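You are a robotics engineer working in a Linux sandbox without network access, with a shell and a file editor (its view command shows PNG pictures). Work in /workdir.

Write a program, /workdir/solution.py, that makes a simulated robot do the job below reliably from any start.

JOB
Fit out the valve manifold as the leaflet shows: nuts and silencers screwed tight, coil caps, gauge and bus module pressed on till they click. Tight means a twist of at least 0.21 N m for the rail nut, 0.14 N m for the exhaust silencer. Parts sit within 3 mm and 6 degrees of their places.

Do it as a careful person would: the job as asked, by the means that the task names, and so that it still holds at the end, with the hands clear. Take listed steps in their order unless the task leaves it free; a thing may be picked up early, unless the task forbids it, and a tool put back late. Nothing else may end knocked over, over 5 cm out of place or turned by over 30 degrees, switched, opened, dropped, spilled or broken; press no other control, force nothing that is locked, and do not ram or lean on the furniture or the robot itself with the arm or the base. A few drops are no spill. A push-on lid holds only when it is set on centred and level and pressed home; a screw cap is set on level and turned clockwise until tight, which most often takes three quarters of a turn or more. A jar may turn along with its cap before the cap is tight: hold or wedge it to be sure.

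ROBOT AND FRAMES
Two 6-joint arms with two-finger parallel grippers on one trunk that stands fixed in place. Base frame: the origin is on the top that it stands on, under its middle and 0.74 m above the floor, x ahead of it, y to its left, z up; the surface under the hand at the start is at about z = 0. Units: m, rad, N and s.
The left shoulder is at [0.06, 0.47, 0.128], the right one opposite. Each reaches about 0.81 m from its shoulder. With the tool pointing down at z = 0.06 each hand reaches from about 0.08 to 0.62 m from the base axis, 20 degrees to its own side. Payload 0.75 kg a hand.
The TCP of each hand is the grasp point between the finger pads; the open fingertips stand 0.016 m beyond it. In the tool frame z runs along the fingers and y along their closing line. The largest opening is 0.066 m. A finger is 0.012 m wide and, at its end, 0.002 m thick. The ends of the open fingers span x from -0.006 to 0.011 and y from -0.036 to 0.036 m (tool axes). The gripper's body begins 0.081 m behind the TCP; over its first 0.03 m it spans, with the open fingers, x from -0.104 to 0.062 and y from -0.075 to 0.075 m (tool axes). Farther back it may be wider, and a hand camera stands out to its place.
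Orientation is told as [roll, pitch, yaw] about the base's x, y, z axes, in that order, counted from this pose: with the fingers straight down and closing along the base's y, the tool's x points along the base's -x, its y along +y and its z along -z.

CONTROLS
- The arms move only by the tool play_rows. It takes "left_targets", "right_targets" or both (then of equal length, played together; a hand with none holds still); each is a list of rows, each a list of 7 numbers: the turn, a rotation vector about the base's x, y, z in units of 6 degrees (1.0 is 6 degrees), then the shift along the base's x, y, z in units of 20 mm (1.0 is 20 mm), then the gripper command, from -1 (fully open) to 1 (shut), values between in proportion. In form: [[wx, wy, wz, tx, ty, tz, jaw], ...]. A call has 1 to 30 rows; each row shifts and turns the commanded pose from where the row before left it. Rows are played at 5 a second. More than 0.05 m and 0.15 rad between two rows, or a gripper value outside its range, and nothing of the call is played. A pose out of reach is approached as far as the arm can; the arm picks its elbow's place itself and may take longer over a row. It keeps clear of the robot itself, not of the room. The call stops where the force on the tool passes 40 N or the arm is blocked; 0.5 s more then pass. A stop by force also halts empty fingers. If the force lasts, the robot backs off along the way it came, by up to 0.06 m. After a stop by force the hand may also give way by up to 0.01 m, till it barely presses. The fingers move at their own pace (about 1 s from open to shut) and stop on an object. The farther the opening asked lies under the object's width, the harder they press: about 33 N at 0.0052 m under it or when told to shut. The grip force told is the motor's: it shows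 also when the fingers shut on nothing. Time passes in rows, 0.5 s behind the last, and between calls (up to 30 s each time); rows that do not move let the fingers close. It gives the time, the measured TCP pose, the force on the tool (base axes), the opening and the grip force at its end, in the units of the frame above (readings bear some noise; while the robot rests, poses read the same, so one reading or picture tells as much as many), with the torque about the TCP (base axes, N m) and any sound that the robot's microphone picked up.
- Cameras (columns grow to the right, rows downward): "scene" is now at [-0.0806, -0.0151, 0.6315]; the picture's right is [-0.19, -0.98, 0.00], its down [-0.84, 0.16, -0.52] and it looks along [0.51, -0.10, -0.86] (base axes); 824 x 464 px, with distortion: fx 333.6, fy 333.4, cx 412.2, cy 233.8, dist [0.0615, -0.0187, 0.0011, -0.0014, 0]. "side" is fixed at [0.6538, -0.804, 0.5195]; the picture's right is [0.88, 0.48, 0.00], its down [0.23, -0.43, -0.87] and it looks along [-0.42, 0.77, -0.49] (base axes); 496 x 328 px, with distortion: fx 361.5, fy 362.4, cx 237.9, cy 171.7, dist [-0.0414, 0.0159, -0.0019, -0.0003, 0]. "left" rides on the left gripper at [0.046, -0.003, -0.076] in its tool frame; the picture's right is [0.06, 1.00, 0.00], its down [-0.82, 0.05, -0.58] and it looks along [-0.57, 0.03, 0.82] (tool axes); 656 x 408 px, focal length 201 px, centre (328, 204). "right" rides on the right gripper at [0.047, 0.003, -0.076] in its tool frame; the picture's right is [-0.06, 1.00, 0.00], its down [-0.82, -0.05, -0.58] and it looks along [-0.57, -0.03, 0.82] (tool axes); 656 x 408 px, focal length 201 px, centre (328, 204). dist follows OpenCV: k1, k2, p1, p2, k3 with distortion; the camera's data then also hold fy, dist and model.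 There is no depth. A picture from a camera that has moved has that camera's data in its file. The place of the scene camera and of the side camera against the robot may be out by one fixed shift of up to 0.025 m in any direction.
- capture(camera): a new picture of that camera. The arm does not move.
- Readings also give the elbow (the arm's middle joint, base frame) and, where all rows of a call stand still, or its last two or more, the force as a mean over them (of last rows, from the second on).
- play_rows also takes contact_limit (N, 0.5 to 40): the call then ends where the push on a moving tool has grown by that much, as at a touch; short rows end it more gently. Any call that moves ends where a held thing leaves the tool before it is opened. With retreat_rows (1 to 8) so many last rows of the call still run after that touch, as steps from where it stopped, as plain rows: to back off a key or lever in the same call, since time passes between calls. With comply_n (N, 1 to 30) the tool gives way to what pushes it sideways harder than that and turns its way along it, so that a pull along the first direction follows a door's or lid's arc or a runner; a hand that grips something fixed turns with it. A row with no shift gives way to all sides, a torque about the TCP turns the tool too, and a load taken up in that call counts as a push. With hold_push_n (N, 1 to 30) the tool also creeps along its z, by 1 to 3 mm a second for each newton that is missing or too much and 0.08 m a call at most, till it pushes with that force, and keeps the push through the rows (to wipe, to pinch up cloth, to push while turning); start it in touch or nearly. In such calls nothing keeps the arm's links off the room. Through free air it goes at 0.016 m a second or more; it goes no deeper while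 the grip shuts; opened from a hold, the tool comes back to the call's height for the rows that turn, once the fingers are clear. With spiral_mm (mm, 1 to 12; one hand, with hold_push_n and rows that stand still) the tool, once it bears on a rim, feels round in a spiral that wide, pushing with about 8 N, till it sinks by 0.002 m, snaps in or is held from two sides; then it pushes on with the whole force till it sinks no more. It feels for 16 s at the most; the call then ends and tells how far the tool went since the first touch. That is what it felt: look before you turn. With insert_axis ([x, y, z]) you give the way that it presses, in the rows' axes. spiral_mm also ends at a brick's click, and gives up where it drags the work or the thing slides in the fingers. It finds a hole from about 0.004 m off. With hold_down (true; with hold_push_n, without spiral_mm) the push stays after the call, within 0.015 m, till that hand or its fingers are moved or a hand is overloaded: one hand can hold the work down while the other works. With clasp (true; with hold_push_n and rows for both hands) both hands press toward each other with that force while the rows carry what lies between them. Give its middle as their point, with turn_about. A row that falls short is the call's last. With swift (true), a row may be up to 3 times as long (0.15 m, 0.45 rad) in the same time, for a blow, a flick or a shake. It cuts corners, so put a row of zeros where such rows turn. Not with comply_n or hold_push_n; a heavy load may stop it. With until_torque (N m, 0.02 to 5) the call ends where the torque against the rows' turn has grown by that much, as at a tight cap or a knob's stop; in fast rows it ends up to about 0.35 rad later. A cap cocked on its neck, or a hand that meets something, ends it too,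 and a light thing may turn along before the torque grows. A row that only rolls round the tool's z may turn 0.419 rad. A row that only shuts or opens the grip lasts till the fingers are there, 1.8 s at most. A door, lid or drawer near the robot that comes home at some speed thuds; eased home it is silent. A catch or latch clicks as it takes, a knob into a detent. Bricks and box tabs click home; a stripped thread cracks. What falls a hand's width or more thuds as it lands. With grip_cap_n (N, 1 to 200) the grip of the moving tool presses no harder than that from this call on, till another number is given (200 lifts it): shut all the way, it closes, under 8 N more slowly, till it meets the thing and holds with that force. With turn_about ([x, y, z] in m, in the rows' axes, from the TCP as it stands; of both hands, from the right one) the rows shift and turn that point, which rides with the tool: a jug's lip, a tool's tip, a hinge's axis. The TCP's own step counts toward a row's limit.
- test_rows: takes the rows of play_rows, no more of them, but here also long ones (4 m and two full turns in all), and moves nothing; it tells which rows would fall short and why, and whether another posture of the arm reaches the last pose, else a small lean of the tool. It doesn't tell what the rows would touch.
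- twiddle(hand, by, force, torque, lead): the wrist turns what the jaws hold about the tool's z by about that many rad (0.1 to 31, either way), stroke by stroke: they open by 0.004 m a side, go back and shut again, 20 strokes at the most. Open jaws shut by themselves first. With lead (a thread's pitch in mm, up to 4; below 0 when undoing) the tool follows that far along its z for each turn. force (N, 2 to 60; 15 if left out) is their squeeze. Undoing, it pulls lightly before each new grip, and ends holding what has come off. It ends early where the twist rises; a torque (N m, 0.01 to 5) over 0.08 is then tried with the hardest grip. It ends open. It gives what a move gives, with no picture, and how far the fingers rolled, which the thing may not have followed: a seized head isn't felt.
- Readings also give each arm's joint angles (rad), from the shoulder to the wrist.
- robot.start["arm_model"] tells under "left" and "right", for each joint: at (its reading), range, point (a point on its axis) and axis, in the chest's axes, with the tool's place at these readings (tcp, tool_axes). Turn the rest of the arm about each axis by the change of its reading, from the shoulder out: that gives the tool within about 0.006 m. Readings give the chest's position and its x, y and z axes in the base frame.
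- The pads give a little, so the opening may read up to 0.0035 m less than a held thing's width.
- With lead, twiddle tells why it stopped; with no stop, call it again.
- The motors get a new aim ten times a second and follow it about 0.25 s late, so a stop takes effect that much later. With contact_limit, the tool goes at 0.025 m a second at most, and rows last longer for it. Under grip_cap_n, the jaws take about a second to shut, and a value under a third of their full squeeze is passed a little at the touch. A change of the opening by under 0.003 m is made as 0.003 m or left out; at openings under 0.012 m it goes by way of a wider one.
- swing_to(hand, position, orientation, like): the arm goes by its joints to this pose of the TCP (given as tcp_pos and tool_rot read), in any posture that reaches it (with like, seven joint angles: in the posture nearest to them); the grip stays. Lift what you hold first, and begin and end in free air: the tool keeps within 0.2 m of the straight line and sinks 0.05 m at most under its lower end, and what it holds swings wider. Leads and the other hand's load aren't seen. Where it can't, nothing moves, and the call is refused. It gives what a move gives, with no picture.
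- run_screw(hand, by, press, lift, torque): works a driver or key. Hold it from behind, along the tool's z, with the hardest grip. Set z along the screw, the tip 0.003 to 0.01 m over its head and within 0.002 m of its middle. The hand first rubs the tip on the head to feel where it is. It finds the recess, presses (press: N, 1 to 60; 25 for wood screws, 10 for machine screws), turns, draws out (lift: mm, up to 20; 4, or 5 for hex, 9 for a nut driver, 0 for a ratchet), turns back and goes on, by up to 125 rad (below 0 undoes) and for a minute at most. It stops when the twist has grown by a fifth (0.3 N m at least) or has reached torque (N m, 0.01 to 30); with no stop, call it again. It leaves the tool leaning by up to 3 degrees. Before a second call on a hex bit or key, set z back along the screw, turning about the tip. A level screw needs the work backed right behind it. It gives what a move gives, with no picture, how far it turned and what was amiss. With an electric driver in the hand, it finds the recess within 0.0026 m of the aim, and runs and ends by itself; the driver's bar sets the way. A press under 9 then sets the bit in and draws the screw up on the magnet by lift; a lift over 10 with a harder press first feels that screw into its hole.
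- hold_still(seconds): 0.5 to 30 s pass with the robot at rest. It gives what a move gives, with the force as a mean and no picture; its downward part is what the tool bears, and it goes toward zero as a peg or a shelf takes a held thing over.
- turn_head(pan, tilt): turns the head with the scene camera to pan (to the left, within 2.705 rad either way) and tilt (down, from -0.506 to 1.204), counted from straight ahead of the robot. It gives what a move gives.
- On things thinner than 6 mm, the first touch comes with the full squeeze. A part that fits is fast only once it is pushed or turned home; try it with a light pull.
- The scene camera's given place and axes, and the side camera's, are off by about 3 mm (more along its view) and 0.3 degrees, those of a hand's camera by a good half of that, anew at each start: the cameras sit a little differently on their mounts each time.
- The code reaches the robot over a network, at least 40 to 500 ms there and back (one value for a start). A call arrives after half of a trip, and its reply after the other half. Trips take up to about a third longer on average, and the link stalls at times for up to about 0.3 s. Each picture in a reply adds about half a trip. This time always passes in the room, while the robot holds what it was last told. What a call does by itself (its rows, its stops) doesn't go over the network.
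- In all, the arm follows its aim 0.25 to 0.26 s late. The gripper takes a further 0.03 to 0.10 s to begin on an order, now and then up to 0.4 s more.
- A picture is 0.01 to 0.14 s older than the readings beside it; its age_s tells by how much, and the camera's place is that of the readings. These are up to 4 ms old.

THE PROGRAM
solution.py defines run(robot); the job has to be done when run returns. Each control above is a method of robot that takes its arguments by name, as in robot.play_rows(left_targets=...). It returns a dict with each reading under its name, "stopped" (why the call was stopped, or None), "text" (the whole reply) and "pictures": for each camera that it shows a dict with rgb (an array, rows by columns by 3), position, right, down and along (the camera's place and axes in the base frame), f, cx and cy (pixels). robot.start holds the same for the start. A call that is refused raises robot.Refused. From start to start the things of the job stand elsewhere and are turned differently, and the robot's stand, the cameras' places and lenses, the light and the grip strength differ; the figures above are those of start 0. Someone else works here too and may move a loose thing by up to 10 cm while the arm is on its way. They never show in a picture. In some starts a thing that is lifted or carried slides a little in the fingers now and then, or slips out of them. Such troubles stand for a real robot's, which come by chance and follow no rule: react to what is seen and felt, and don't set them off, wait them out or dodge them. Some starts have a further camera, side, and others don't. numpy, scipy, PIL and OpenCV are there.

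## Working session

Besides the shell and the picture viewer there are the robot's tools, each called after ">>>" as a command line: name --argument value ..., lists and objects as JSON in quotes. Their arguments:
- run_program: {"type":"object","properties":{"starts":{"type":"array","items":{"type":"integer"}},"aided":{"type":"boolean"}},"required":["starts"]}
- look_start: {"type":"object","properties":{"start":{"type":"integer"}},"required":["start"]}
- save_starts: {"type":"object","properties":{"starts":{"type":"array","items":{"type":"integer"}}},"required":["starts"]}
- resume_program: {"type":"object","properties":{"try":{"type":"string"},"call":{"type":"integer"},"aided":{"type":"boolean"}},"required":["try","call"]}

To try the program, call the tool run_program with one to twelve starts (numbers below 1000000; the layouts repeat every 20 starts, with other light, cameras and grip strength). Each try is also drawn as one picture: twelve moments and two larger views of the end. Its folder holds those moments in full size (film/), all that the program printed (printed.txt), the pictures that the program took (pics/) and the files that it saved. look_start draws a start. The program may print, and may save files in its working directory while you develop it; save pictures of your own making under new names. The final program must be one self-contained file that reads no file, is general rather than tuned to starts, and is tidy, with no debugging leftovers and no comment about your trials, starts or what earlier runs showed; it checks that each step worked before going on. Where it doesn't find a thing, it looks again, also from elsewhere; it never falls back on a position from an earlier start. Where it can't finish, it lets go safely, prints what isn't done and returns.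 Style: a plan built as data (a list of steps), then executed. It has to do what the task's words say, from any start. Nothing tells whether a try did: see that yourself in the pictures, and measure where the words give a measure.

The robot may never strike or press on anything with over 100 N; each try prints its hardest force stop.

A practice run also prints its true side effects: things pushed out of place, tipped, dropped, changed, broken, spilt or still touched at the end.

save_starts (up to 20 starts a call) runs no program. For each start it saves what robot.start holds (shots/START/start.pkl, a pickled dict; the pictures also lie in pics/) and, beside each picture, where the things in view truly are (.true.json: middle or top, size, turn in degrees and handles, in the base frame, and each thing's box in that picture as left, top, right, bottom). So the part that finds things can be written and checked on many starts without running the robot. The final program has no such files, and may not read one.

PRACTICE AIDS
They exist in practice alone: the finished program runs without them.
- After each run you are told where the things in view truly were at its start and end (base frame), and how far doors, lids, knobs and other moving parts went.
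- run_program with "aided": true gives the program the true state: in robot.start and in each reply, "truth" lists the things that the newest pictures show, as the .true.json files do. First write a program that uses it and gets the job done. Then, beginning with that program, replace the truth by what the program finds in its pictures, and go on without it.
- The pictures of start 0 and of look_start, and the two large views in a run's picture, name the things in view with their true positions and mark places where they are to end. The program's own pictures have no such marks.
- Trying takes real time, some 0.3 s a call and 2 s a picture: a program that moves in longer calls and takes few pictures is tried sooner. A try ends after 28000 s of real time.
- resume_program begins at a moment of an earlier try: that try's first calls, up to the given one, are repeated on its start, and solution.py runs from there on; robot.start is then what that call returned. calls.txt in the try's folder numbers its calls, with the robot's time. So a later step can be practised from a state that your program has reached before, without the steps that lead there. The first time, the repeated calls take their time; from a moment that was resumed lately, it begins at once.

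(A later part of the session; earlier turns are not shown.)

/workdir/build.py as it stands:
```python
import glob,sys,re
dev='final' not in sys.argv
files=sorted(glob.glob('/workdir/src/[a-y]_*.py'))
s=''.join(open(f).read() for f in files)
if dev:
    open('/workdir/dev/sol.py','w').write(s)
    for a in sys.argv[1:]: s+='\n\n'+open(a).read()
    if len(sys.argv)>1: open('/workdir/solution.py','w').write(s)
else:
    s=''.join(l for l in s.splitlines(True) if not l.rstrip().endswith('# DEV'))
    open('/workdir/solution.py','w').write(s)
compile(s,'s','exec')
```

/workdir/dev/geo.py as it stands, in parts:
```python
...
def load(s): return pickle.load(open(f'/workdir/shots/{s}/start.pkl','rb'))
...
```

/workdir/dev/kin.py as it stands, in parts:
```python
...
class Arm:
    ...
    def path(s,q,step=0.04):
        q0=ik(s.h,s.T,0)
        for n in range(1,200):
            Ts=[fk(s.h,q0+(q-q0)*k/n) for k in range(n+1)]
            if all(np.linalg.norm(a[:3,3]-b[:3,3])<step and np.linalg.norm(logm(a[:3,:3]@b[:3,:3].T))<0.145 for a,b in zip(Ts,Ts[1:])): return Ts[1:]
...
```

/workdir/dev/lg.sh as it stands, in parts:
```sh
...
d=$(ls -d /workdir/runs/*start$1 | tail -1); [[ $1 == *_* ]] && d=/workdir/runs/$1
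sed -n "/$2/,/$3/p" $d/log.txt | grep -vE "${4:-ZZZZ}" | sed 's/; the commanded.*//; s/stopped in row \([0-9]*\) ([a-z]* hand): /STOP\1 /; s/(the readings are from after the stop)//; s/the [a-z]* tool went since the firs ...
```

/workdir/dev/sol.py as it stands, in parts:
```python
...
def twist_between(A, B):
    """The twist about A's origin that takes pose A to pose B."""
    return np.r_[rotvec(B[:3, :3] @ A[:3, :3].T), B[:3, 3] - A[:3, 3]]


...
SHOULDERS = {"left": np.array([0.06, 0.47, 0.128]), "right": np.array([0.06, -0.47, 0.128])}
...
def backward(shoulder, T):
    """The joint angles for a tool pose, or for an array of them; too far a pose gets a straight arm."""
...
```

```bash
cd /workdir && for s in 65 72 79 69 66 78; do echo "#### $s"; grep -E "=====|stroke|TROUBLE|REFUSED|placed|heard|stopped" runs/011_start$s/log.txt | grep -vE "turned 4\.[67]" | sed 's/; the commanded.*//; s/stopped in row \([0-9]*\) ([a-z]* hand): /STOP\1 /; s/(the readings are from after the stop)//; s/the [a-z]* tool went since the first touch/went/; s/  */ /g; s/\[ /[/g; s/ \]/]/g' | cut -c1-200; done
```

```text
#### 65
===== blue valve 0
 placed 0.93 r[-0.7 0.3 -0.3] t[-0.6 -0.4 -1.4] ([0.265, 0.185, 0.047], -90.0, 0, [0.028, 0.066]) [264.7 190. 26.6]
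===== green valve 0
 placed 0.75 r[0.6 -1.1 0.8] t[1. 0.4 -1.5] ([0.265, 0.151, 0.047], -89.0, 0, [0.028, 0.066]) [264.9 156. 26.7]
===== blue valve 0
 placed 0.94 r[0.2 0.6 -0.5] t[-0.7 -0.1 -1.] ([0.265, 0.117, 0.047], -90.0, 0, [0.028, 0.066]) [265.4 122.1 26.8]
===== blanking plate 0
 placed 0.88 r[-0.6 0.6 0.1] t[0.2 0.2 -0.] ([0.265, 0.083, 0.045], -90.0, 0, [0.028, 0.062]) [265.8 88.2 26.9]
===== green valve 0
 placed 0.92 r[1.4 0.2 -0.] t[-0.6 1.3 -1.2] ([0.265, 0.049, 0.047], -90.0, 0, [0.028, 0.066]) [266.4 54. 26.7]
===== blue valve 0
 placed 0.72 r[0. -0.5 0.5] t[0.8 -0.1 -1.7] ([0.265, 0.015, 0.047], -90.0, 0, [0.028, 0.066]) [266.8 20.1 26.7]
===== clamp rail 0
 placed 0.93 r[0. 0.5 -0.] t[-0.3 0.1 -1.3] ([0.252, 0.101, 0.068], -90.0, 0, [0.062, 0.074]) [252.9 104.9 60.7]
===== rail nut 0
344.1 l n12 until_torque=0.15 [255.4 227.8 93.5] F [3. -1. 1.] Mz -0.04 op 26.1/33 STOP12 the torque grew by the amount asked
 stroke 8 turned 4.38 lag 0.000
373.4 l n12 until_torque=0.15 [249.4 221.3 95.5] F [-2. -1. -3.] Mz -0.10 op 25.1/33 STOP3 the torque grew by the amount asked
 stroke 9 turned 0.24 lag 0.000
400.7 l n12 until_torque=0.15 [250.8 224. 94.5] F [-2. -1. -9.] Mz -0.05 op 26.3/33 STOP3 the torque grew by the amount asked
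 stroke 10 turned 0.17 lag 0.000
425.3 l n12 until_torque=0.15 [250.6 223.6 94.7] F [2. -5. -0.] Mz -0.01 op 25.9/33 STOP3 the torque grew by the amount asked
 stroke 11 turned 0.18 lag 0.000
 placed 0.82 r[0.6 0.6 -1.7] t[0.2 0.1 -0.4] ([0.252, 0.222, 0.081], -173.0, 0, [0.073, 0.089]) [251.8 227. 72.5]
===== rail nut 0
523.3 l n12 until_torque=0.15 [254.3 -17.1 96.] F [-6. 14. -6.] Mz -0.17 op 26.3/33 STOP11 the torque grew by the amount asked
 stroke 4 turned 3.55 lag 0.000
552.3 l n12 until_torque=0.15 [254.7 -16.9 95.6] F [0. -1. 1.] Mz -0.15 op 26.0/33 STOP2 the torque grew by the amount asked
 stroke 5 turned 0.13 lag 0.000
580.8 l n12 until_torque=0.15 [254.4 -15.9 96.8] F [6. -17. 8.] Mz -0.17 op 26.3/33 STOP8 the torque grew by the amount asked
 stroke 6 turned 2.53 lag 0.000
 placed 0.81 r[-0.4 -1.2 -3.8] t[-0.3 -0. 3.4] ([0.252, -0.022, 0.085], -60.0, 0, [0.077, 0.093]) [254.5 -17.1 72.5]
===== coil cap 0
 placed 0.83 r[0.2 3.7 1.] t[-0.2 -0.2 1.2] ([0.28, 0.185, 0.072], 1.0, 1, [0.059, 0.084]) [280.1 190.2 56.5]
===== coil cap 0
 placed 0.46 r[2.1 1.4 -0.4] t[-8.1 2.4 -3.5] ([0.281, 0.15, 0.073], -91.0, 2, [0.06, 0.086]) [280.8 155.6 56.8]
#### 72
===== blue valve 0
102.4 l n2 insert_axis=[0, 0, -1] hold_push_n=8 spiral_mm=3 [267. 87.5 55.] F [-5. 7. -3.] Mz 0.02 op 19.1/32 went: [-0.0015, 0.0017, -0.0087] STOP2 it sank and bears again, or is held from two sides
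 placed 0.92 r[1.5 -0.1 0.2] t[0.2 1.2 -1.5] ([0.265, 0.085, 0.047], -90.0, 0, [0.028, 0.066]) [265.1 87.3 27.9]
===== green valve 0
 placed 0.68 r[0.9 -0.9 0.8] t[0.9 0.5 -1.2] ([0.265, 0.051, 0.047], -90.0, 0, [0.028, 0.066]) [265.2 53.2 27.9]
===== blue valve 0
 placed 0.67 r[0. 0.1 0.2] t[0.9 -0.1 -2.] ([0.265, 0.017, 0.047], -90.0, 0, [0.028, 0.066]) [265. 19.3 27.9]
===== blanking plate 0
 placed 0.86 r[0.1 0.7 0.2] t[0.3 0.3 -1.9] ([0.265, -0.017, 0.045], -90.0, 0, [0.028, 0.062]) [265. -14.7 27.9]
===== green valve 0
 placed 0.95 r[1.5 -0.2 0.3] t[0.2 0.8 -1.] ([0.265, -0.051, 0.047], -90.0, 0, [0.028, 0.066]) [265.1 -49.1 27.8]
===== blue valve 0
 placed 0.69 r[-0.1 0. 0.7] t[1.7 -0.3 -2.1] ([0.265, -0.085, 0.047], -90.0, 0, [0.028, 0.066]) [265.1 -83.1 27.8]
===== clamp rail 0
 placed 0.94 r[2.3 -0.8 0.2] t[0. -0. -1.] ([0.252, 0.001, 0.068], -90.0, 0, [0.062, 0.074]) [252. 1.9 61.9]
===== rail nut 0
337.9 l n12 until_torque=0.15 [252.5 123.7 91.6] F [1. -0. 1.] Mz -0.22 op 26.3/31 STOP9 the torque grew by the amount asked
 stroke 9 turned 2.87 lag 0.000
366.0 l n12 until_torque=0.15 [250.8 123.4 91.9] F [0. -0. 1.] Mz -0.17 op 26.2/31 STOP3 the torque grew by the amount asked
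 stroke 10 turned 0.85 lag 0.000
392.3 l n12 until_torque=0.15 [248.6 121.8 91.5] F [-3. -0. -2.] Mz -0.16 op 26.0/31 STOP3 the torque grew by the amount asked
 stroke 11 turned 0.61 lag 0.000
 placed 0.80 r[1. 0.1 2.5] t[0.1 -0.3 0.5] ([0.252, 0.122, 0.081], -94.0, 0, [0.073, 0.089]) [252.4 123.8 73.7]
===== rail nut 0
472.0 r n12 until_torque=0.15 [252.8 -119.7 102.4] F [1. 2. 0.] Mz -0.06 op 0.0/24 STOP1 the held thing left the tool
 stroke 0 turned 0.09 lag 0.000
504.9 r n12 [265.9 -122. 100.6] F [-9. -11. 3.] Mz 0.23 op 33.4/5 STOP10 the force on the tool passed its limit at 50 N 
 stroke 2 turned 3.73 lag 0.000
542.4 r n12 until_torque=0.15 [252.3 -119.5 102.4] F [1. 0. -0.] Mz -0.05 op 0.0/24 STOP3 the held thing left the tool
 stroke 3 turned 0.63 lag 0.000
606.9 r n12 until_torque=0.15 [257.6 -128.3 99.6] F [2. 5. 2.] Mz -0.07 op 0.0/24 STOP11 the torque grew by the amount asked
 stroke 6 turned 3.86 lag 0.000
627.8 r n1 [248.7 -139.9 100.9] F [-0. -0. 1.] Mz -0.01 op 24.0/0 STOP1 the force on the tool passed its limit at 50 N 
633.2 r n1 [263.9 -139.9 100.2] F [2. 1. 1.] Mz 0.02 op 36.1/0 STOP1 the force on the tool passed its limit at 52 N 
660.8 r n1 [267.1 -124. 98.7] F [0. -2. 2.] Mz -0.04 op 37.0/0 STOP1 the force on the tool passed its limit at 40 N 
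668.0 r n1 [249.3 -142.9 99.7] F [-2. -5. -0.] Mz -0.10 op 21.2/0 STOP1 the force on the tool passed its limit at 49 N 
691.0 r n12 [232.9 -121. 100.4] F [-1. -4. -4.] Mz 0.13 op 32.2/2 STOP2 the force on the tool passed its limit at 41 N 
696.3 r n12 until_torque=0.15 [251.4 -118.2 95.4] F [2. 2. 1.] Mz 0.22 op 19.0/31 right hand out of reach, approached as far as the arm can: row 3 (row 3: joint 6 at its end (1 is at the shoulder); sh
 stroke 11 turned 0.51 lag 0.000
 placed 0.05 r[1.5 -0.9 -0.] t[0.7 0.8 -2.5] ([0.191, -0.246, 0.008], -133.0, 0, [0.0, 0.016]) [252.4 -120.1 73.7]
===== coil cap 0
740.6 l n5 [281.1 86.4 75.] F [6. -7. 17.] Mz -0.08 op 17.3/31 heard: snap
 placed 0.88 r[-0.6 -0.3 0.1] t[0.5 0.5 -1.1] ([0.28, 0.085, 0.071], 0.0, 0, [0.058, 0.083]) [280.3 87. 57.7]
===== coil cap 0
769.7 r n2 insert_axis=[0, 0, -1] hold_push_n=8 spiral_mm=3 [279. 51.8 77.7] F [4. 10. 4.] Mz 0.00 op 17.3/31 went: [-0.0003, -0.0025, -0.0065] STOP2 it sank and bears again, or is held from two sides
778.6 r n8 insert_axis=[0, 0, -1] hold_push_n=26 [279.1 52.3 76.6] F [1. 2. 31.] Mz 0.07 op 17.4/31 heard: snap
['right_finger_force', 'right_joint angles', 'right_elbow', "right joints allow a turn about the tool's z of", 'chest position', 'chest axes', 'head pan, tilt', 'heard', 'stops so far', 'truth', 'pict
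779.7 r n1 [279. 51.6 76.8] F [-2. -5. 33.] Mz 0.08 op 17.6/30 heard: pop
 placed 0.52 r[-0.1 5.3 -0.6] t[-3.3 -0.7 2.7] ([0.28, 0.052, 0.072], 179.0, 0, [0.059, 0.084]) [280.7 53.5 57.4]
#### 79
===== blue valve 0
99.7 l n2 insert_axis=[0, 0, -1] hold_push_n=8 spiral_mm=3 [219.4 80.8 56.7] F [-1. 3. -1.] Mz -0.01 op 19.4/32 went: [-0.0016, 0.0025, -0.0078] STOP2 it sank and bears again, or is held from two side
 placed 0.94 r[-0.6 0.3 -0.1] t[-0.2 -0.3 -1.3] ([0.215, 0.085, 0.047], -90.0, 0, [0.028, 0.066]) [217.2 80.5 28.]
===== green valve 0
TROUBLE the green valve is not where it was
===== green valve 1
 placed 0.77 r[0.7 -0.5 1.] t[1.1 0.3 -1.5] ([0.215, 0.051, 0.047], -89.0, 0, [0.028, 0.066]) [217.2 46.2 28.1]
===== blue valve 0
 placed 0.76 r[0.4 -0.1 0.2] t[0.7 0.1 -1.6] ([0.215, 0.017, 0.047], -90.0, 0, [0.028, 0.066]) [216.9 12.5 28.3]
===== blanking plate 0
 placed 0.91 r[0.5 0.6 0.9] t[0.8 0.4 -1.7] ([0.215, -0.017, 0.045], -90.0, 0, [0.028, 0.062]) [216.8 -21.5 28.2]
===== green valve 0
194.0 l n2 insert_axis=[0, 0, -1] hold_push_n=8 spiral_mm=3 [231. -55.6 55.5] F [2. -7. 3.] Mz 0.01 op 19.0/33 went: [-0.0019, 0.0019, -0.008] STOP2 it sank and bears again, or is held from two sides
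 placed 0.97 r[1.4 -0.6 0.7] t[0.3 0.5 -0.2] ([0.215, -0.051, 0.047], -89.0, 0, [0.028, 0.066]) [217.1 -56.1 28.2]
===== blue valve 0
212.1 l n30 [99.1 106.3 153.9] F [0. -2. 1.] Mz -0.01 op 0.0/26 STOP17 the held thing left the tool
TROUBLE the left arm was stopped on its way
===== blue valve 1
TROUBLE the blue valve can't be gripped where it is
===== blue valve 2
TROUBLE the blue valve can't be gripped where it is
===== clamp rail 0
 placed 0.95 r[-0.1 -0.1 0.2] t[1. 0.1 -1.2] ([0.202, 0.001, 0.068], -90.0, 0, [0.062, 0.074]) [204.5 -5.1 62.1]
===== rail nut 0
353.1 l n12 until_torque=0.15 [205.2 116.9 91.3] F [1. -2. 3.] Mz -0.26 op 26.0/32 STOP7 the torque grew by the amount asked
 stroke 8 turned 2.20 lag 0.000
381.6 l n12 until_torque=0.15 [204.8 116.9 92.6] F [0. 0. -0.] Mz -0.20 op 26.0/33 STOP4 the torque grew by the amount asked
 stroke 9 turned 1.10 lag 0.000
409.2 l n12 until_torque=0.15 [201.7 115.9 93.4] F [-1. 1. -6.] Mz -0.05 op 26.0/33 STOP3 the torque grew by the amount asked
 stroke 10 turned 0.88 lag 0.000
 placed 0.78 r[0.9 0.5 1.7] t[0. -0.2 0.2] ([0.202, 0.122, 0.081], -171.0, 0, [0.073, 0.089]) [205.5 117. 74.1]
===== rail nut 0
483.6 r n12 until_torque=0.15 [200.5 -127.1 98.9] F [-2. -5. 2.] Mz -0.05 op 7.4/33 STOP3 the torque grew by the amount asked
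 stroke 0 turned 0.17 lag 0.000
511.6 r n12 until_torque=0.15 [203.2 -125.9 99.9] F [-1. -2. 0.] Mz -0.24 op 7.4/33 STOP5 the torque grew by the amount asked
 stroke 1 turned 1.28 lag 0.000
544.4 r n12 until_torque=0.15 [202.5 -124.7 98.1] F [-0. 0. -0.] Mz -0.21 op 7.6/33 STOP5 the torque grew by the amount asked
 stroke 2 turned 1.36 lag 0.000
572.7 r n12 until_torque=0.15 [206.9 -130. 99.4] F [2. -0. 3.] Mz -0.09 op 6.1/33 STOP5 the torque grew by the amount asked
 stroke 3 turned 1.18 lag 0.000
584.0 r n1 [207.7 -131.8 99.3] F [1. 2. 2.] Mz 0.02 op 0.0/23 STOP1 the held thing left the tool
601.1 r n12 until_torque=0.15 [207. -126.2 100.2] F [1. 1. -6.] Mz -0.17 op 7.2/33 STOP3 the torque grew by the amount asked
 stroke 4 turned 0.20 lag 0.000
628.4 r n12 until_torque=0.15 [204.5 -126.9 99.2] F [-2. -3. 0.] Mz -0.11 op 7.8/33 STOP3 the torque grew by the amount asked
 stroke 5 turned 0.30 lag 0.000
658.0 r n12 until_torque=0.15 [203. -127.6 99.3] F [1. 2. 1.] Mz -0.25 op 7.4/33 STOP8 the torque grew by the amount asked
 stroke 6 turned 2.35 lag 0.000
687.0 r n12 until_torque=0.15 [210.1 -128.8 98.5] F [0. 1. 1.] Mz -0.02 op 0.0/22 STOP3 the held thing left the tool
 stroke 7 turned 0.87 lag 0.000
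715.1 r n12 until_torque=0.15 [202.2 -125.3 99.4] F [-2. -2. -2.] Mz -0.16 op 7.4/33 STOP5 the torque grew by the amount asked
 stroke 8 turned 1.13 lag 0.000
743.5 r n12 until_torque=0.15 [204. -127.1 99.2] F [2. 6. 4.] Mz -0.10 op 7.8/33 STOP6 the torque grew by the amount asked
 stroke 9 turned 1.39 lag 0.000
771.2 r n12 until_torque=0.15 [205.3 -126.6 96.5] F [1. 1. 1.] Mz -0.15 op 7.6/33 STOP3 the torque grew by the amount asked
 stroke 10 turned 0.30 lag 0.000
803.7 r n12 until_torque=0.15 [200.9 -120.9 98.8] F [-0. -0. 0.] Mz 0.00 op 0.0/23 STOP12 the held thing left the tool
 placed 0.05 r[0.6 -2.6 0.5] t[1.1 -0.7 9.9] ([0.178, -0.3, 0.014], 79.0, 90, [-0.004, 0.031]) [204.3 -127. 74.1]
===== coil cap 0
850.5 r n8 insert_axis=[0, 0, -1] hold_push_n=18 [231. 80.1 80.5] F [1. 7. 22.] Mz -0.06 op 17.3/33 heard: snap
['right_finger_force', 'right_joint angles', 'right_elbow', "right joints allow a turn about the tool's z of", 'chest position', 'chest axes', 'head pan, tilt', 'heard', 'truth', 'pictures'] 'snap'
 placed 0.94 r[-0.9 4. -0.2] t[-2. -0.3 0.8] ([0.23, 0.085, 0.071], -90.0, 0, [0.058, 0.083]) [233.7 80.3 57.8]
===== coil cap 0
861.2 r n4 [195. -319.5 44.1] F [-1. -1. 7.] Mz 0.09 op 36.3/0 STOP4 the force on the tool passed its limit at 53 N 
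862.2 r n1 [196. -317. 44.3] F [-3. -1. 7.] Mz 0.08 op 36.5/0 STOP1 the force on the tool passed its limit at 48 N 
863.2 r n1 [197.8 -308.7 44.1] F [-4. 1. 1.] Mz -0.05 op 36.7/1 STOP1 the force on the tool passed its limit at 53 N 
TROUBLE the fingers missed the coil cap
===== coil cap 1
888.2 r n8 insert_axis=[0, 0, -1] hold_push_n=12 [233.5 46.4 77.9] F [4. 7. 13.] Mz 0.11 op 17.3/33 heard: snap
['right_finger_force', 'right_joint angles', 'right_elbow', "right joints allow a turn about the tool's z of", 'chest position', 'chest axes', 'head pan, tilt', 'heard', 'stops so far', 'truth', 'pict
 placed 0.83 r[-1.1 0.7 0.3] t[0.8 0.3 -0.7] ([0.23, 0.051, 0.071], -90.0, 0, [0.058, 0.083]) [233.3 47.1 57.6]
#### 69
===== exhaust silencer 0
177.4 l n12 until_torque=0.15 [372.3 63.3 49.6] F [-2. 5. 11.] Mz -0.36 op 17.9/30 STOP9 the torque grew by the amount asked
 stroke 5 turned 2.84 lag 0.000
214.9 l n12 until_torque=0.15 [352.4 55.1 53.9] F [-5. 2. 6.] Mz 0.09 op 0.0/24 STOP6 the torque grew by the amount asked
 stroke 6 turned 1.39 lag 0.000
251.1 l n12 until_torque=0.15 [371.3 52. 55.6] F [2. -4. -0.] Mz -0.20 op 19.2/31 STOP3 the torque grew by the amount asked
 stroke 7 turned 0.28 lag 0.000
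287.1 l n12 until_torque=0.15 [363.1 46.5 54.6] F [-3. -5. 0.] Mz -0.01 op 12.8/31 STOP4 the torque grew by the amount asked
 stroke 8 turned 0.67 lag 0.000
323.0 l n12 until_torque=0.15 [373. 54.2 55.6] F [5. -5. 3.] Mz -0.28 op 19.4/31 STOP2 the torque grew by the amount asked
 stroke 9 turned 0.11 lag 0.000
 placed 0.91 r[0.9 0.8 -0.] t[-0.5 0.5 -0.2] ([0.377, 0.055, 0.043], -102.0, 0, [0.019, 0.066]) [373.1 54.2 17.6]
===== exhaust silencer 0
TROUBLE the fingers missed the exhaust silencer
===== exhaust silencer 1
463.0 r n12 until_torque=0.15 [373.5 -10.4 55.6] F [5. 8. 3.] Mz -0.18 op 19.6/30 STOP9 the torque grew by the amount asked
 stroke 5 turned 2.66 lag 0.000
 placed 0.90 r[-0.9 0.3 -0.2] t[-0.3 -0.1 -1.2] ([0.377, -0.01, 0.043], 1.0, 0, [0.019, 0.066]) [372.5 -11.1 17.9]
===== bus module 0
527.2 l n8 insert_axis=[0, 0, -1] hold_push_n=12 [372.6 200.1 55.7] F [-4. 4. 14.] Mz -0.07 op 41.1/31 heard: snap
['right_finger_force', 'right_joint angles', 'right_elbow', "left joints allow a turn about the tool's z of", 'chest position', 'chest axes', 'head pan, tilt', 'heard', 'truth', 'pictures'] 'snap'
 placed 0.90 r[-0.8 0.3 -0.4] t[1.2 -0.1 -0.2] None [372.5 199. 26.6]
===== gauge 0
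595.0 r n8 insert_axis=[0, 0, -1] hold_push_n=18 [371.8 118.4 54.1] F [-0. -2. 22.] Mz 0.08 op 40.1/31 heard: snap
['right_finger_force', 'right_joint angles', 'right_elbow', "right joints allow a turn about the tool's z of", 'chest position', 'chest axes', 'head pan, tilt', 'heard', 'truth', 'pictures'] 'snap'
 placed 0.84 r[0. -0. -1.3] t[0.5 -0. 0.6] None [372.7 121.1 16.7]
#### 66
===== exhaust silencer 0
158.6 r n12 until_torque=0.15 [375.7 3.4 57.3] F [-9. -15. -5.] Mz -0.17 op 19.4/29 STOP9 the torque grew by the amount asked
 stroke 5 turned 2.92 lag 0.000
186.2 r n12 until_torque=0.15 [374.7 3.3 56.6] F [0. 3. 1.] Mz -0.19 op 19.4/29 STOP3 the torque grew by the amount asked
 stroke 6 turned 0.25 lag 0.000
 placed 0.93 r[-1.3 0.6 0.3] t[-0.4 -0.9 -0.3] ([0.377, 0.005, 0.043], -64.0, 0, [0.019, 0.066]) [375.5 3.3 18.8]
===== exhaust silencer 0
286.1 r n12 until_torque=0.15 [371.5 -64.9 56.8] F [-3. -4. 2.] Mz -0.22 op 18.6/29 STOP8 the torque grew by the amount asked
 stroke 5 turned 2.56 lag 0.000
314.5 r n12 until_torque=0.15 [378.3 -80.1 58.4] F [4. 0. 5.] Mz -0.01 op 0.0/6 STOP5 the torque grew by the amount asked
 stroke 6 turned 1.55 lag 0.000
341.7 r n12 until_torque=0.15 [375.8 -61.9 59.9] F [-4. -5. -0.] Mz -0.25 op 19.0/29 STOP3 the torque grew by the amount asked
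 stroke 7 turned 0.25 lag 0.000
 placed 0.92 r[-1.4 0.5 0.] t[-0.5 -1.1 0.] ([0.377, -0.06, 0.043], -3.0, 0, [0.019, 0.066]) [375.3 -61.8 19.]
===== bus module 0
393.8 l n8 insert_axis=[0, 0, -1] hold_push_n=18 [376.7 147.1 57.1] F [0. -1. 24.] Mz 0.01 op 41.3/29 heard: snap
['right_finger_force', 'right_joint angles', 'right_elbow', "left joints allow a turn about the tool's z of", 'chest position', 'chest axes', 'head pan, tilt', 'heard', 'truth', 'pictures'] 'snap'
 placed 0.81 r[-0.4 -0.6 0.] t[-1. -0.3 -0.8] None [376.7 147.8 28.]
===== gauge 0
TROUBLE the gauge is not where it was
===== gauge 1
TROUBLE the gauge is not where it was
===== gauge 2
TROUBLE none
#### 78
===== exhaust silencer 0
TROUBLE the exhaust silencer is not where it was
===== exhaust silencer 1
119.6 r n2 insert_axis=[0, 0, -1] hold_push_n=8 spiral_mm=3 [382. -48.1 57.] F [6. 7. 5.] Mz 0.02 op 17.4/33 went: [0.0013, -0.0026, -0.014] STOP2 it sank and bears again, or is held from two sides
 placed 0.00 r[-0.5 -0.5 0.] t[-0. 0.6 -13.1] ([0.339, -0.076, 0.039], -5.0, 93, [0.021, 0.056]) [378.5 -47.4 18.4]
===== exhaust silencer 0
TROUBLE the exhaust silencer is not where it was
===== exhaust silencer 1
TROUBLE the exhaust silencer is not where it was
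===== exhaust silencer 2
TROUBLE the exhaust silencer is not where it was
===== bus module 0
302.8 l n8 insert_axis=[0, 0, -1] hold_push_n=18 [378.2 98.3 56.] F [0. -2. 22.] Mz 0.03 op 41.1/33 heard: snap
['right_finger_force', 'right_joint angles', 'right_elbow', "left joints allow a turn about the tool's z of", 'chest position', 'chest axes', 'head pan, tilt', 'heard', 'truth', 'pictures'] 'snap'
 placed 0.91 r[0.2 -0. -0.] t[-1.7 0.1 -0.9] None [378.4 97.9 27.6]
===== gauge 0
330.3 r n2 insert_axis=[0, 0, -1] hold_push_n=8 spiral_mm=3 [376.4 19.8 55.5] F [4. 6. 5.] Mz 0.02 op 40.5/33 went: [0.0002, -0.0003, -0.0068] STOP2 it sank and bears again, or is held from two sides
337.3 r n8 insert_axis=[0, 0, -1] hold_push_n=18 [376.6 19.3 54.6] F [4. 6. 23.] Mz -0.02 op 40.5/33 heard: snap
['right_finger_force', 'right_joint angles', 'right_elbow', "right joints allow a turn about the tool's z of", 'chest position', 'chest axes', 'head pan, tilt', 'heard', 'truth', 'pictures'] 'snap'
 placed 0.78 r[-0.8 -0.1 1.3] t[0.1 -0.8 1.2] None [378.6 20. 17.5]
```

```bash
cd /workdir && python -c "
import pickle,glob
fs=sorted(glob.glob('runs/011_start65/k/*.pkl'))
d=pickle.load(open(fs[-1],'rb'))
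for t in d['truth']:
    if t['name'] in('rail nut','clamp rail','coil cap'): print(t)
"; ls runs/011_start65; tail -5 runs/011_start65/calls.txt | cut -c1-200; cat runs/011_start65/printed.txt | head
```

```text
{'name': 'clamp rail', 'centre': [0.251, 0.1, 0.069], 'size': [0.268, 0.018, 0.012], 'yaw': -90.0, 'tilt': 1, 'foot_top_z': [0.061, 0.077]}
{'name': 'coil cap', 'centre': [0.247, -0.182, 0.013], 'size': [0.018, 0.018, 0.025], 'yaw': -108.0, 'tilt': 0, 'foot_top_z': [0.0, 0.025]}
{'name': 'coil cap', 'centre': [0.281, 0.15, 0.073], 'size': [0.018, 0.018, 0.025], 'yaw': -91.0, 'tilt': 2, 'foot_top_z': [0.06, 0.086]}
{'name': 'coil cap', 'centre': [0.28, 0.185, 0.072], 'size': [0.018, 0.018, 0.025], 'yaw': 1.0, 'tilt': 0, 'foot_top_z': [0.059, 0.084]}
{'name': 'coil cap', 'centre': [0.219, -0.258, 0.013], 'size': [0.018, 0.018, 0.025], 'yaw': 39.0, 'tilt': 0, 'foot_top_z': [0.0, 0.025]}
{'name': 'coil cap', 'centre': [0.28, -0.223, 0.013], 'size': [0.018, 0.018, 0.025], 'yaw': -9.0, 'tilt': 0, 'foot_top_z': [0.0, 0.025]}
{'name': 'rail nut', 'centre': [0.252, -0.022, 0.085], 'size': [0.028, 0.028, 0.016], 'yaw': -59.0, 'tilt': 0, 'foot_top_z': [0.077, 0.093]}
{'name': 'rail nut', 'centre': [0.252, 0.222, 0.081], 'size': [0.028, 0.028, 0.016], 'yaw': -171.0, 'tilt': 0, 'foot_top_z': [0.073, 0.089]}
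calls.txt
film
film.png
k
log.txt
moves.pkl
pics
printed.txt
solution.py
498 672.8 s play_rows
499 673.9 s play_rows
500 675.3 s play_rows
501 675.4 s capture
502 680.6 s play_rows
```

```bash
cd /workdir && cat > dev/mv.py <<'EOF'
import pickle,sys,numpy as np
np.set_printoptions(precision=1,suppress=True,linewidth=220)
def moves(run):
    out=[]
    with open(f'/workdir/runs/{run}/moves.pkl','rb') as f:
        while True:
            try: out.append(pickle.load(f))
            except Exception: break
    return out
if __name__=='__main__':
    run,t0,t1=sys.argv[1],float(sys.argv[2]),float(sys.argv[3])
    sys.path.insert(0,'/workdir/dev')
    from sol import *
    for m in moves(run):
        r=m['reply'];a=m['arm']
        if t0<=r['clock']<=t1:
            lag=twist_between(m['reading'],m['aim'])
            print('%.1f'%r['clock'],a[0],len(m['rows']),m['by'][-1][:6],m['reading'][:3,3]*1e3,'lag',(lag[:3]*1e3).round(),lag[3:]*1e3,'q6 %.3f'%backward(SHOULDERS[a],m['reading'])[5],'F',np.array(r[a+'_contact_force']).round(),'M',(np.array(r[a+'_ft_torque'])*100).round(),'op %.1f'%(r[a+'_opening']*1e3),(r['stopped'] or '')[:20])
EOF
python build.py >/dev/null; python dev/mv.py 011_start72 330 395; python -c "
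import sys;sys.path.insert(0,'dev')
from mv import *
for m in moves('011_start72'):
    if 337<m['reply']['clock']<340.5: print(m['reply']['text'])
"
```

```text
330.0 l 1 set_ja [250.8 122.3  91.2] lag [-32. -17.   2.] [ 0.3 -1.6 14.3] q6 2.363 F [  5. -10.  -2.] M [18. -4.  1.] op 37.1 
333.1 l 12 roll [249.  121.8  91.5] lag [-31. -19.  15.] [ 2.1 -1.1 14. ] q6 -2.339 F [  5. -11.  -1.] M [ 35.   7. -12.] op 37.1 
333.9 l 1 follow [252.4 122.3  93. ] lag [ -9. -11.   2.] [ 3.1 -2.8  4.2] q6 -2.329 F [-8. 14. -3.] M [-38. -15.   7.] op 37.1 
335.1 l 1 set_ja [252.8 122.   92.5] lag [-11. -11.  -2.] [ 2.6 -2.3  5. ] q6 -2.328 F [-8. 14.  0.] M [-48. -23.   2.] op 26.4 
337.9 l 12 roll [252.7 121.6  92.1] lag [    5.   -14. -1835.] [ 2.7 -1.9  4.5] q6 0.538 F [ 1. -0.  1.] M [  8.  11. -22.] op 26.3 stopped in row 9 (le
338.7 l 1 roll [252.7 121.6  92.1] lag [  0.   0. -23.] [0. 0. 0.] q6 0.530 F [ 0. -1. -0.] M [14.  3. -9.] op 26.2 
339.9 l 3 do [252.7 121.6  92.1] lag [  2.  -0. -25.] [0. 0. 0.] q6 0.529 F [ 1. -1. -0.] M [12. -3.  5.] op 26.2 
340.7 l 1 roll [252.7 121.6  92.1] lag [  2.   0. -38.] [0. 0. 0.] q6 0.531 F [-0.  0.  1.] M [10. -4. 16.] op 26.2 
341.9 l 3 do [252.7 121.6  92.1] lag [  3.  -0. -36.] [0. 0. 0.] q6 0.533 F [ 1. -1.  1.] M [ 9. -6.  9.] op 26.2 
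342.7 l 1 roll [252.7 121.6  92.1] lag [  2.   0. -38.] [0. 0. 0.] q6 0.546 F [ 0. -2.  0.] M [13. -9. 13.] op 26.2 
343.9 l 3 do [252.7 121.6  92.1] lag [  2.   0. -32.] [0. 0. 0.] q6 0.552 F [ 0. -1.  0.] M [13. -6.  9.] op 26.2 
344.7 l 1 roll [252.7 121.6  92.1] lag [  2.  -2. -38.] [0. 0. 0.] q6 0.562 F [ 1. -2.  0.] M [15. -8.  9.] op 26.2 
345.9 l 3 do [252.7 121.6  92. ] lag [  2.  -2. -35.] [0.  0.  0.1] q6 0.565 F [ 1. -2.  2.] M [ 7. -4.  2.] op 26.2 
346.7 l 1 roll [252.7 121.6  92. ] lag [  3.  -2. -36.] [0.  0.  0.1] q6 0.580 F [-0. -0.  1.] M [13. -4.  8.] op 26.2 
347.9 l 3 do [252.7 121.6  92. ] lag [  2.  -2. -33.] [0.  0.  0.1] q6 0.582 F [ 1. -0.  1.] M [10. -6.  3.] op 26.2 
348.6 l 1 roll [252.7 121.6  92. ] lag [  2.  -2. -37.] [0.  0.  0.1] q6 0.593 F [-0. -1.  1.] M [14. -7. 13.] op 26.2 
349.9 l 3 do [252.7 121.6  92. ] lag [  2.  -2. -34.] [0.  0.  0.1] q6 0.596 F [ 1. -0.  2.] M [ 8. -6.  5.] op 26.2 
350.6 l 1 roll [252.7 121.6  92. ] lag [  2.  -2. -38.] [0.  0.  0.1] q6 0.622 F [ 0. -1.  1.] M [ 15. -11.  14.] op 26.2 
351.8 l 3 do [252.7 121.6  92. ] lag [  3.  -2. -34.] [0.  0.  0.1] q6 0.627 F [-1. -2.  1.] M [12. -6. 10.] op 26.2 
352.6 l 1 roll [252.7 121.6  92. ] lag [  2.  -2. -36.] [0.  0.  0.1] q6 0.654 F [-0. -2.  1.] M [ 16. -11.   8.] op 26.2 
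353.8 l 3 do [252.7 121.6  92. ] lag [  2.  -2. -33.] [0.  0.  0.1] q6 0.657 F [ 0. -1.  0.] M [ 9. -5.  7.] op 26.2 
354.6 l 1 roll [252.7 121.6  92. ] lag [  2.  -2. -35.] [0.  0.  0.1] q6 0.685 F [ 1. -1.  1.] M [15. -4.  9.] op 26.2 
355.8 l 3 do [252.7 121.6  92. ] lag [  2.  -2. -31.] [0.  0.  0.1] q6 0.689 F [ 0. -2.  1.] M [11. -8.  3.] op 26.2 
356.6 l 1 roll [252.7 121.6  92. ] lag [  2.  -2. -32.] [0.  0.  0.1] q6 0.718 F [ 0. -1.  1.] M [ 14. -13.   9.] op 26.2 
357.8 l 3 do [252.7 121.6  92. ] lag [  2.  -2. -28.] [0.  0.  0.1] q6 0.722 F [ 1. -1.  0.] M [ 9. -1.  5.] op 26.2 
358.7 l 1 set_ja [252.7 121.6  92. ] lag [  2.  -2. -28.] [0.  0.  0.1] q6 0.722 F [-1. -1.  1.] M [ 4. -4.  1.] op 37.1 
360.9 l 8 roll [250.8 122.2  95.1] lag [-34.  -5.  -9.] [ 1.9 -0.6 -3. ] q6 -2.347 F [-9. 14. -3.] M [-26. -31.  -5.] op 37.1 
361.7 l 1 follow [251.2 121.9  95.2] lag [-71. -27. -21.] [ 2.4 -0.9 10.8] q6 -2.366 F [ 3. -5. -5.] M [15.  8. -7.] op 37.1 
362.5 l 1 follow [254.2 119.8  95.3] lag [-33. -15. -10.] [-0.6  1.2 10.7] q6 -2.345 F [  7. -16.  -0.] M [39.  9. -2.] op 37.1 
363.3 l 1 follow [253.6 121.6  92.9] lag [-31. -15. -10.] [-1.5 -1.4 13.1] q6 -2.339 F [  9. -15.  -0.] M [40. 11.  2.] op 37.1 
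364.6 l 1 set_ja [252.3 121.2  92.6] lag [-31. -20.  -4.] [ 0.2 -1.1 13.9] q6 -2.335 F [  7. -14.  -0.] M [42. 27.  6.] op 26.3 
366.0 l 12 roll [251.  121.3  92.4] lag [ -45.   46. 2428.] [ 1.5 -1.3 13.2] q6 -1.484 F [ 0. -0.  1.] M [ 13.  18. -17.] op 26.2 stopped in row 3 (le
366.8 l 1 roll [251.  121.3  92.4] lag [ -1.   2. -20.] [0. 0. 0.] q6 -1.491 F [ 2. -4.  4.] M [33. 36.  3.] op 26.2 
368.0 l 3 do [251.  121.3  92.4] lag [ -2.   4. -20.] [0. 0. 0.] q6 -1.493 F [ 2. -3.  3.] M [44. 41.  6.] op 26.2 
368.8 l 1 roll [251.  121.3  92.4] lag [ -1.   2. -32.] [0. 0. 0.] q6 -1.488 F [-3.  2. -1.] M [ -3. -19.  21.] op 26.2 
370.0 l 3 do [251.  121.3  92.4] lag [ -1.   2. -27.] [0. 0. 0.] q6 -1.483 F [-2.  2.  0.] M [ 10. -13.  13.] op 26.2 
370.8 l 1 roll [251.  121.3  92.4] lag [ -1.   1. -33.] [0. 0. 0.] q6 -1.474 F [-2.  1.  0.] M [ -5. -21.  14.] op 26.2 
372.0 l 3 do [251.  121.3  92.4] lag [  0.  -0. -30.] [0. 0. 0.] q6 -1.469 F [-2.  2.  1.] M [ -6. -13.   9.] op 26.2 
372.8 l 1 roll [251.  121.3  92.3] lag [ -1.   1. -32.] [0.  0.  0.1] q6 -1.458 F [ 1. -3.  3.] M [23. 37. 23.] op 26.2 
374.0 l 3 do [251.  121.3  92.4] lag [ -1.   1. -29.] [0. 0. 0.] q6 -1.455 F [ 1. -2.  4.] M [29. 35. 15.] op 26.2 
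374.8 l 1 roll [251.  121.3  92.3] lag [ -1.   1. -24.] [0.  0.  0.1] q6 -1.435 F [-3.  2.  0.] M [-24. -29.  12.] op 26.2 
376.0 l 3 do [251.  121.4  92.3] lag [  0.  -1. -21.] [ 0.  -0.1  0.1] q6 -1.430 F [-2.  2. -0.] M [  7. -16.   8.] op 26.2 
376.8 l 1 roll [251.  121.4  92.3] lag [ -1.   1. -31.] [ 0.  -0.1  0.1] q6 -1.426 F [-1. -1.  2.] M [30. 28. 15.] op 26.2 
378.0 l 3 do [251.  121.4  92.3] lag [ -1.   1. -27.] [ 0.  -0.1  0.1] q6 -1.422 F [-1. -1.  2.] M [12. 25. 13.] op 26.2 
378.7 l 1 roll [251.  121.4  92.3] lag [  0.  -1. -27.] [ 0.  -0.1  0.1] q6 -1.390 F [-3.  2. -0.] M [-13. -24.  10.] op 26.2 
380.0 l 3 do [251.  121.4  92.3] lag [  0.  -1. -26.] [ 0.  -0.1  0.1] q6 -1.389 F [-1.  2.  0.] M [  6. -19.   4.] op 26.2 
380.8 l 1 roll [251.  121.4  92.3] lag [  0.  -1. -30.] [ 0.  -0.1  0.1] q6 -1.363 F [-1. -1.  2.] M [ 6. 16. 15.] op 26.2 
382.0 l 3 do [251.  121.4  92.3] lag [  0.  -1. -26.] [ 0.  -0.1  0.1] q6 -1.359 F [-2.  0.  2.] M [ 7. 24. 12.] op 26.2 
382.8 l 1 roll [251.  121.5  92.3] lag [ -0.   0. -32.] [ 0.  -0.2  0.1] q6 -1.336 F [-1.  0.  2.] M [-7. 18. 16.] op 26.2 
384.0 l 3 do [251.  121.5  92.3] lag [ -0.   0. -28.] [ 0.  -0.2  0.1] q6 -1.332 F [-1. -0.  2.] M [14. 23. 13.] op 26.2 
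384.8 l 1 roll [251.  121.5  92.3] lag [ -0.   0. -25.] [ 0.  -0.2  0.1] q6 -1.299 F [-2.  1.  1.] M [ -8. -27.  10.] op 26.2 
386.0 l 3 do [251.  121.5  92.3] lag [  0.  -2. -23.] [ 0.  -0.2  0.1] q6 -1.295 F [-2.  2. -1.] M [  6. -19.   3.] op 26.2 
386.9 l 1 set_ja [251.2 121.6  92.3] lag [ -0.  -1. -15.] [-0.2 -0.3  0.1] q6 -1.288 F [-2.  2. -0.] M [  8. -10.  -5.] op 37.1 
388.1 l 3 roll [251.5 123.5  92.6] lag [-15.   8. -10.] [-0.5 -2.2 -0.2] q6 -2.356 F [-5. 10. -1.] M [0. 8. 3.] op 37.1 
388.9 l 1 follow [255.4 119.9  97.9] lag [-19.  11. -16.] [ 0.  -2.1 -1.3] q6 -2.378 F [-6. 13. -4.] M [-41. -12.   2.] op 37.1 
389.7 l 1 follow [252.  121.9  93. ] lag [-5.  8. -9.] [ 1.1 -0.  -0.7] q6 -2.368 F [ 2. -5.  6.] M [38.  8.  0.] op 37.1 
391.0 l 1 set_ja [252.2 121.8  92.4] lag [-2.  2.  5.] [1.2 0.4 0.5] q6 -2.361 F [ 2. -4.  4.] M [34.  5. -1.] op 26.2 
392.3 l 12 roll [248.7 119.7  92. ] lag [ -12.   11. 2187.] [4.7 2.5 0. ] q6 -1.756 F [-3. -0. -2.] M [ 44.  19. -16.] op 26.0 stopped in row 3 (le
393.2 l 1 roll [248.7 119.6  92. ] lag [ -1.  -1. -19.] [0.  0.1 0. ] q6 -1.760 F [ 2. -9.  5.] M [57. 30.  8.] op 26.0 
394.4 l 3 do [248.7 119.6  92. ] lag [ -1.  -1. -19.] [0.  0.1 0. ] q6 -1.760 F [ 2. -8.  4.] M [43. 22.  1.] op 26.0 
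clock: 337.9
left_tcp_pos: [0.2527, 0.1216, 0.0921]
left_tool_rot: [0.002, 0.004, -1.607]
left_contact_force: [1.4, -0.4, 0.8]
left_ft_torque: [0.08, 0.11, -0.22]
left_opening: 0.0263
left_finger_force: 30.7
left_joint angles: [1.068, 0.215, 0.0, 1.756, -0.003, 1.173, -0.539]
left_elbow: [0.119, 0.3632, 0.4079]
right_tcp_pos: [0.3566, -0.4532, 0.2504]
right_tool_rot: [-0.079, -0.016, 0.002]
right_contact_force: [-0.4, 0.3, -0.2]
right_ft_torque: [0.01, 0.02, -0.01]
right_opening: 0.066
right_finger_force: 0.0
right_joint angles: [0.11, -0.211, 0.0, 1.73, -0.079, 1.616, 0.103]
right_elbow: [0.056, -0.4701, 0.4339]
left joints allow a turn about the tool's z of: [2.443, -3.491]
chest position: [-0.0001, 0.0001, 0.1281]
chest axes: [[1.0, 0.0, 0.0], [0.0, 1.0, 0.0], [0.0, 0.0, 1.0]]
head pan, tilt: [-0.04, 1.07]
stopped in row 9 (left hand): the torque grew by the amount asked; the commanded pose is now the measured one
clock: 338.7
left_tcp_pos: [0.2527, 0.1216, 0.0921]
left_tool_rot: [0.002, 0.004, -1.599]
left_contact_force: [0.3, -0.7, -0.1]
left_ft_torque: [0.14, 0.03, -0.09]
left_opening: 0.0262
left_finger_force: 31.4
left_joint angles: [1.068, 0.215, 0.0, 1.756, -0.003, 1.173, -0.531]
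left_elbow: [0.119, 0.3632, 0.4079]
right_tcp_pos: [0.3566, -0.4532, 0.2504]
right_tool_rot: [-0.079, -0.016, 0.002]
right_contact_force: [-0.3, -0.4, 0.8]
right_ft_torque: [0.01, -0.01, -0.01]
right_opening: 0.066
right_finger_force: 0.0
right_joint angles: [0.11, -0.211, 0.0, 1.73, -0.079, 1.616, 0.103]
right_elbow: [0.056, -0.4701, 0.4339]
left joints allow a turn about the tool's z of: [2.443, -3.491]
chest position: [-0.0001, 0.0001, 0.1281]
chest axes: [[1.0, 0.0, 0.0], [0.0, 1.0, 0.0], [0.0, 0.0, 1.0]]
head pan, tilt: [-0.04, 1.07]
clock: 339.9
left_tcp_pos: [0.2527, 0.1216, 0.0921]
left_tool_rot: [0.002, 0.002, -1.597]
left_contact_force: [0.6, -1.3, -0.2]
left_mean force: [0.78, -0.92, 0.86]
left_ft_torque: [0.12, -0.03, 0.05]
left_opening: 0.0262
left_finger_force: 31.0
left_joint angles: [1.068, 0.215, 0.0, 1.756, -0.003, 1.173, -0.531]
left_elbow: [0.119, 0.3632, 0.4079]
right_tcp_pos: [0.3566, -0.4532, 0.2504]
right_tool_rot: [-0.079, -0.016, 0.002]
right_contact_force: [-0.3, 0.1, 0.4]
right_mean force: [-0.07, 0.0, 0.12]
right_ft_torque: [0.02, -0.03, 0.01]
right_opening: 0.066
right_finger_force: 0.0
right_joint angles: [0.11, -0.211, 0.0, 1.73, -0.079, 1.616, 0.103]
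right_elbow: [0.056, -0.4701, 0.4339]
left joints allow a turn about the tool's z of: [2.443, -3.491]
chest position: [-0.0001, 0.0001, 0.1281]
chest axes: [[1.0, 0.0, 0.0], [0.0, 1.0, 0.0], [0.0, 0.0, 1.0]]
head pan, tilt: [-0.04, 1.07]
```

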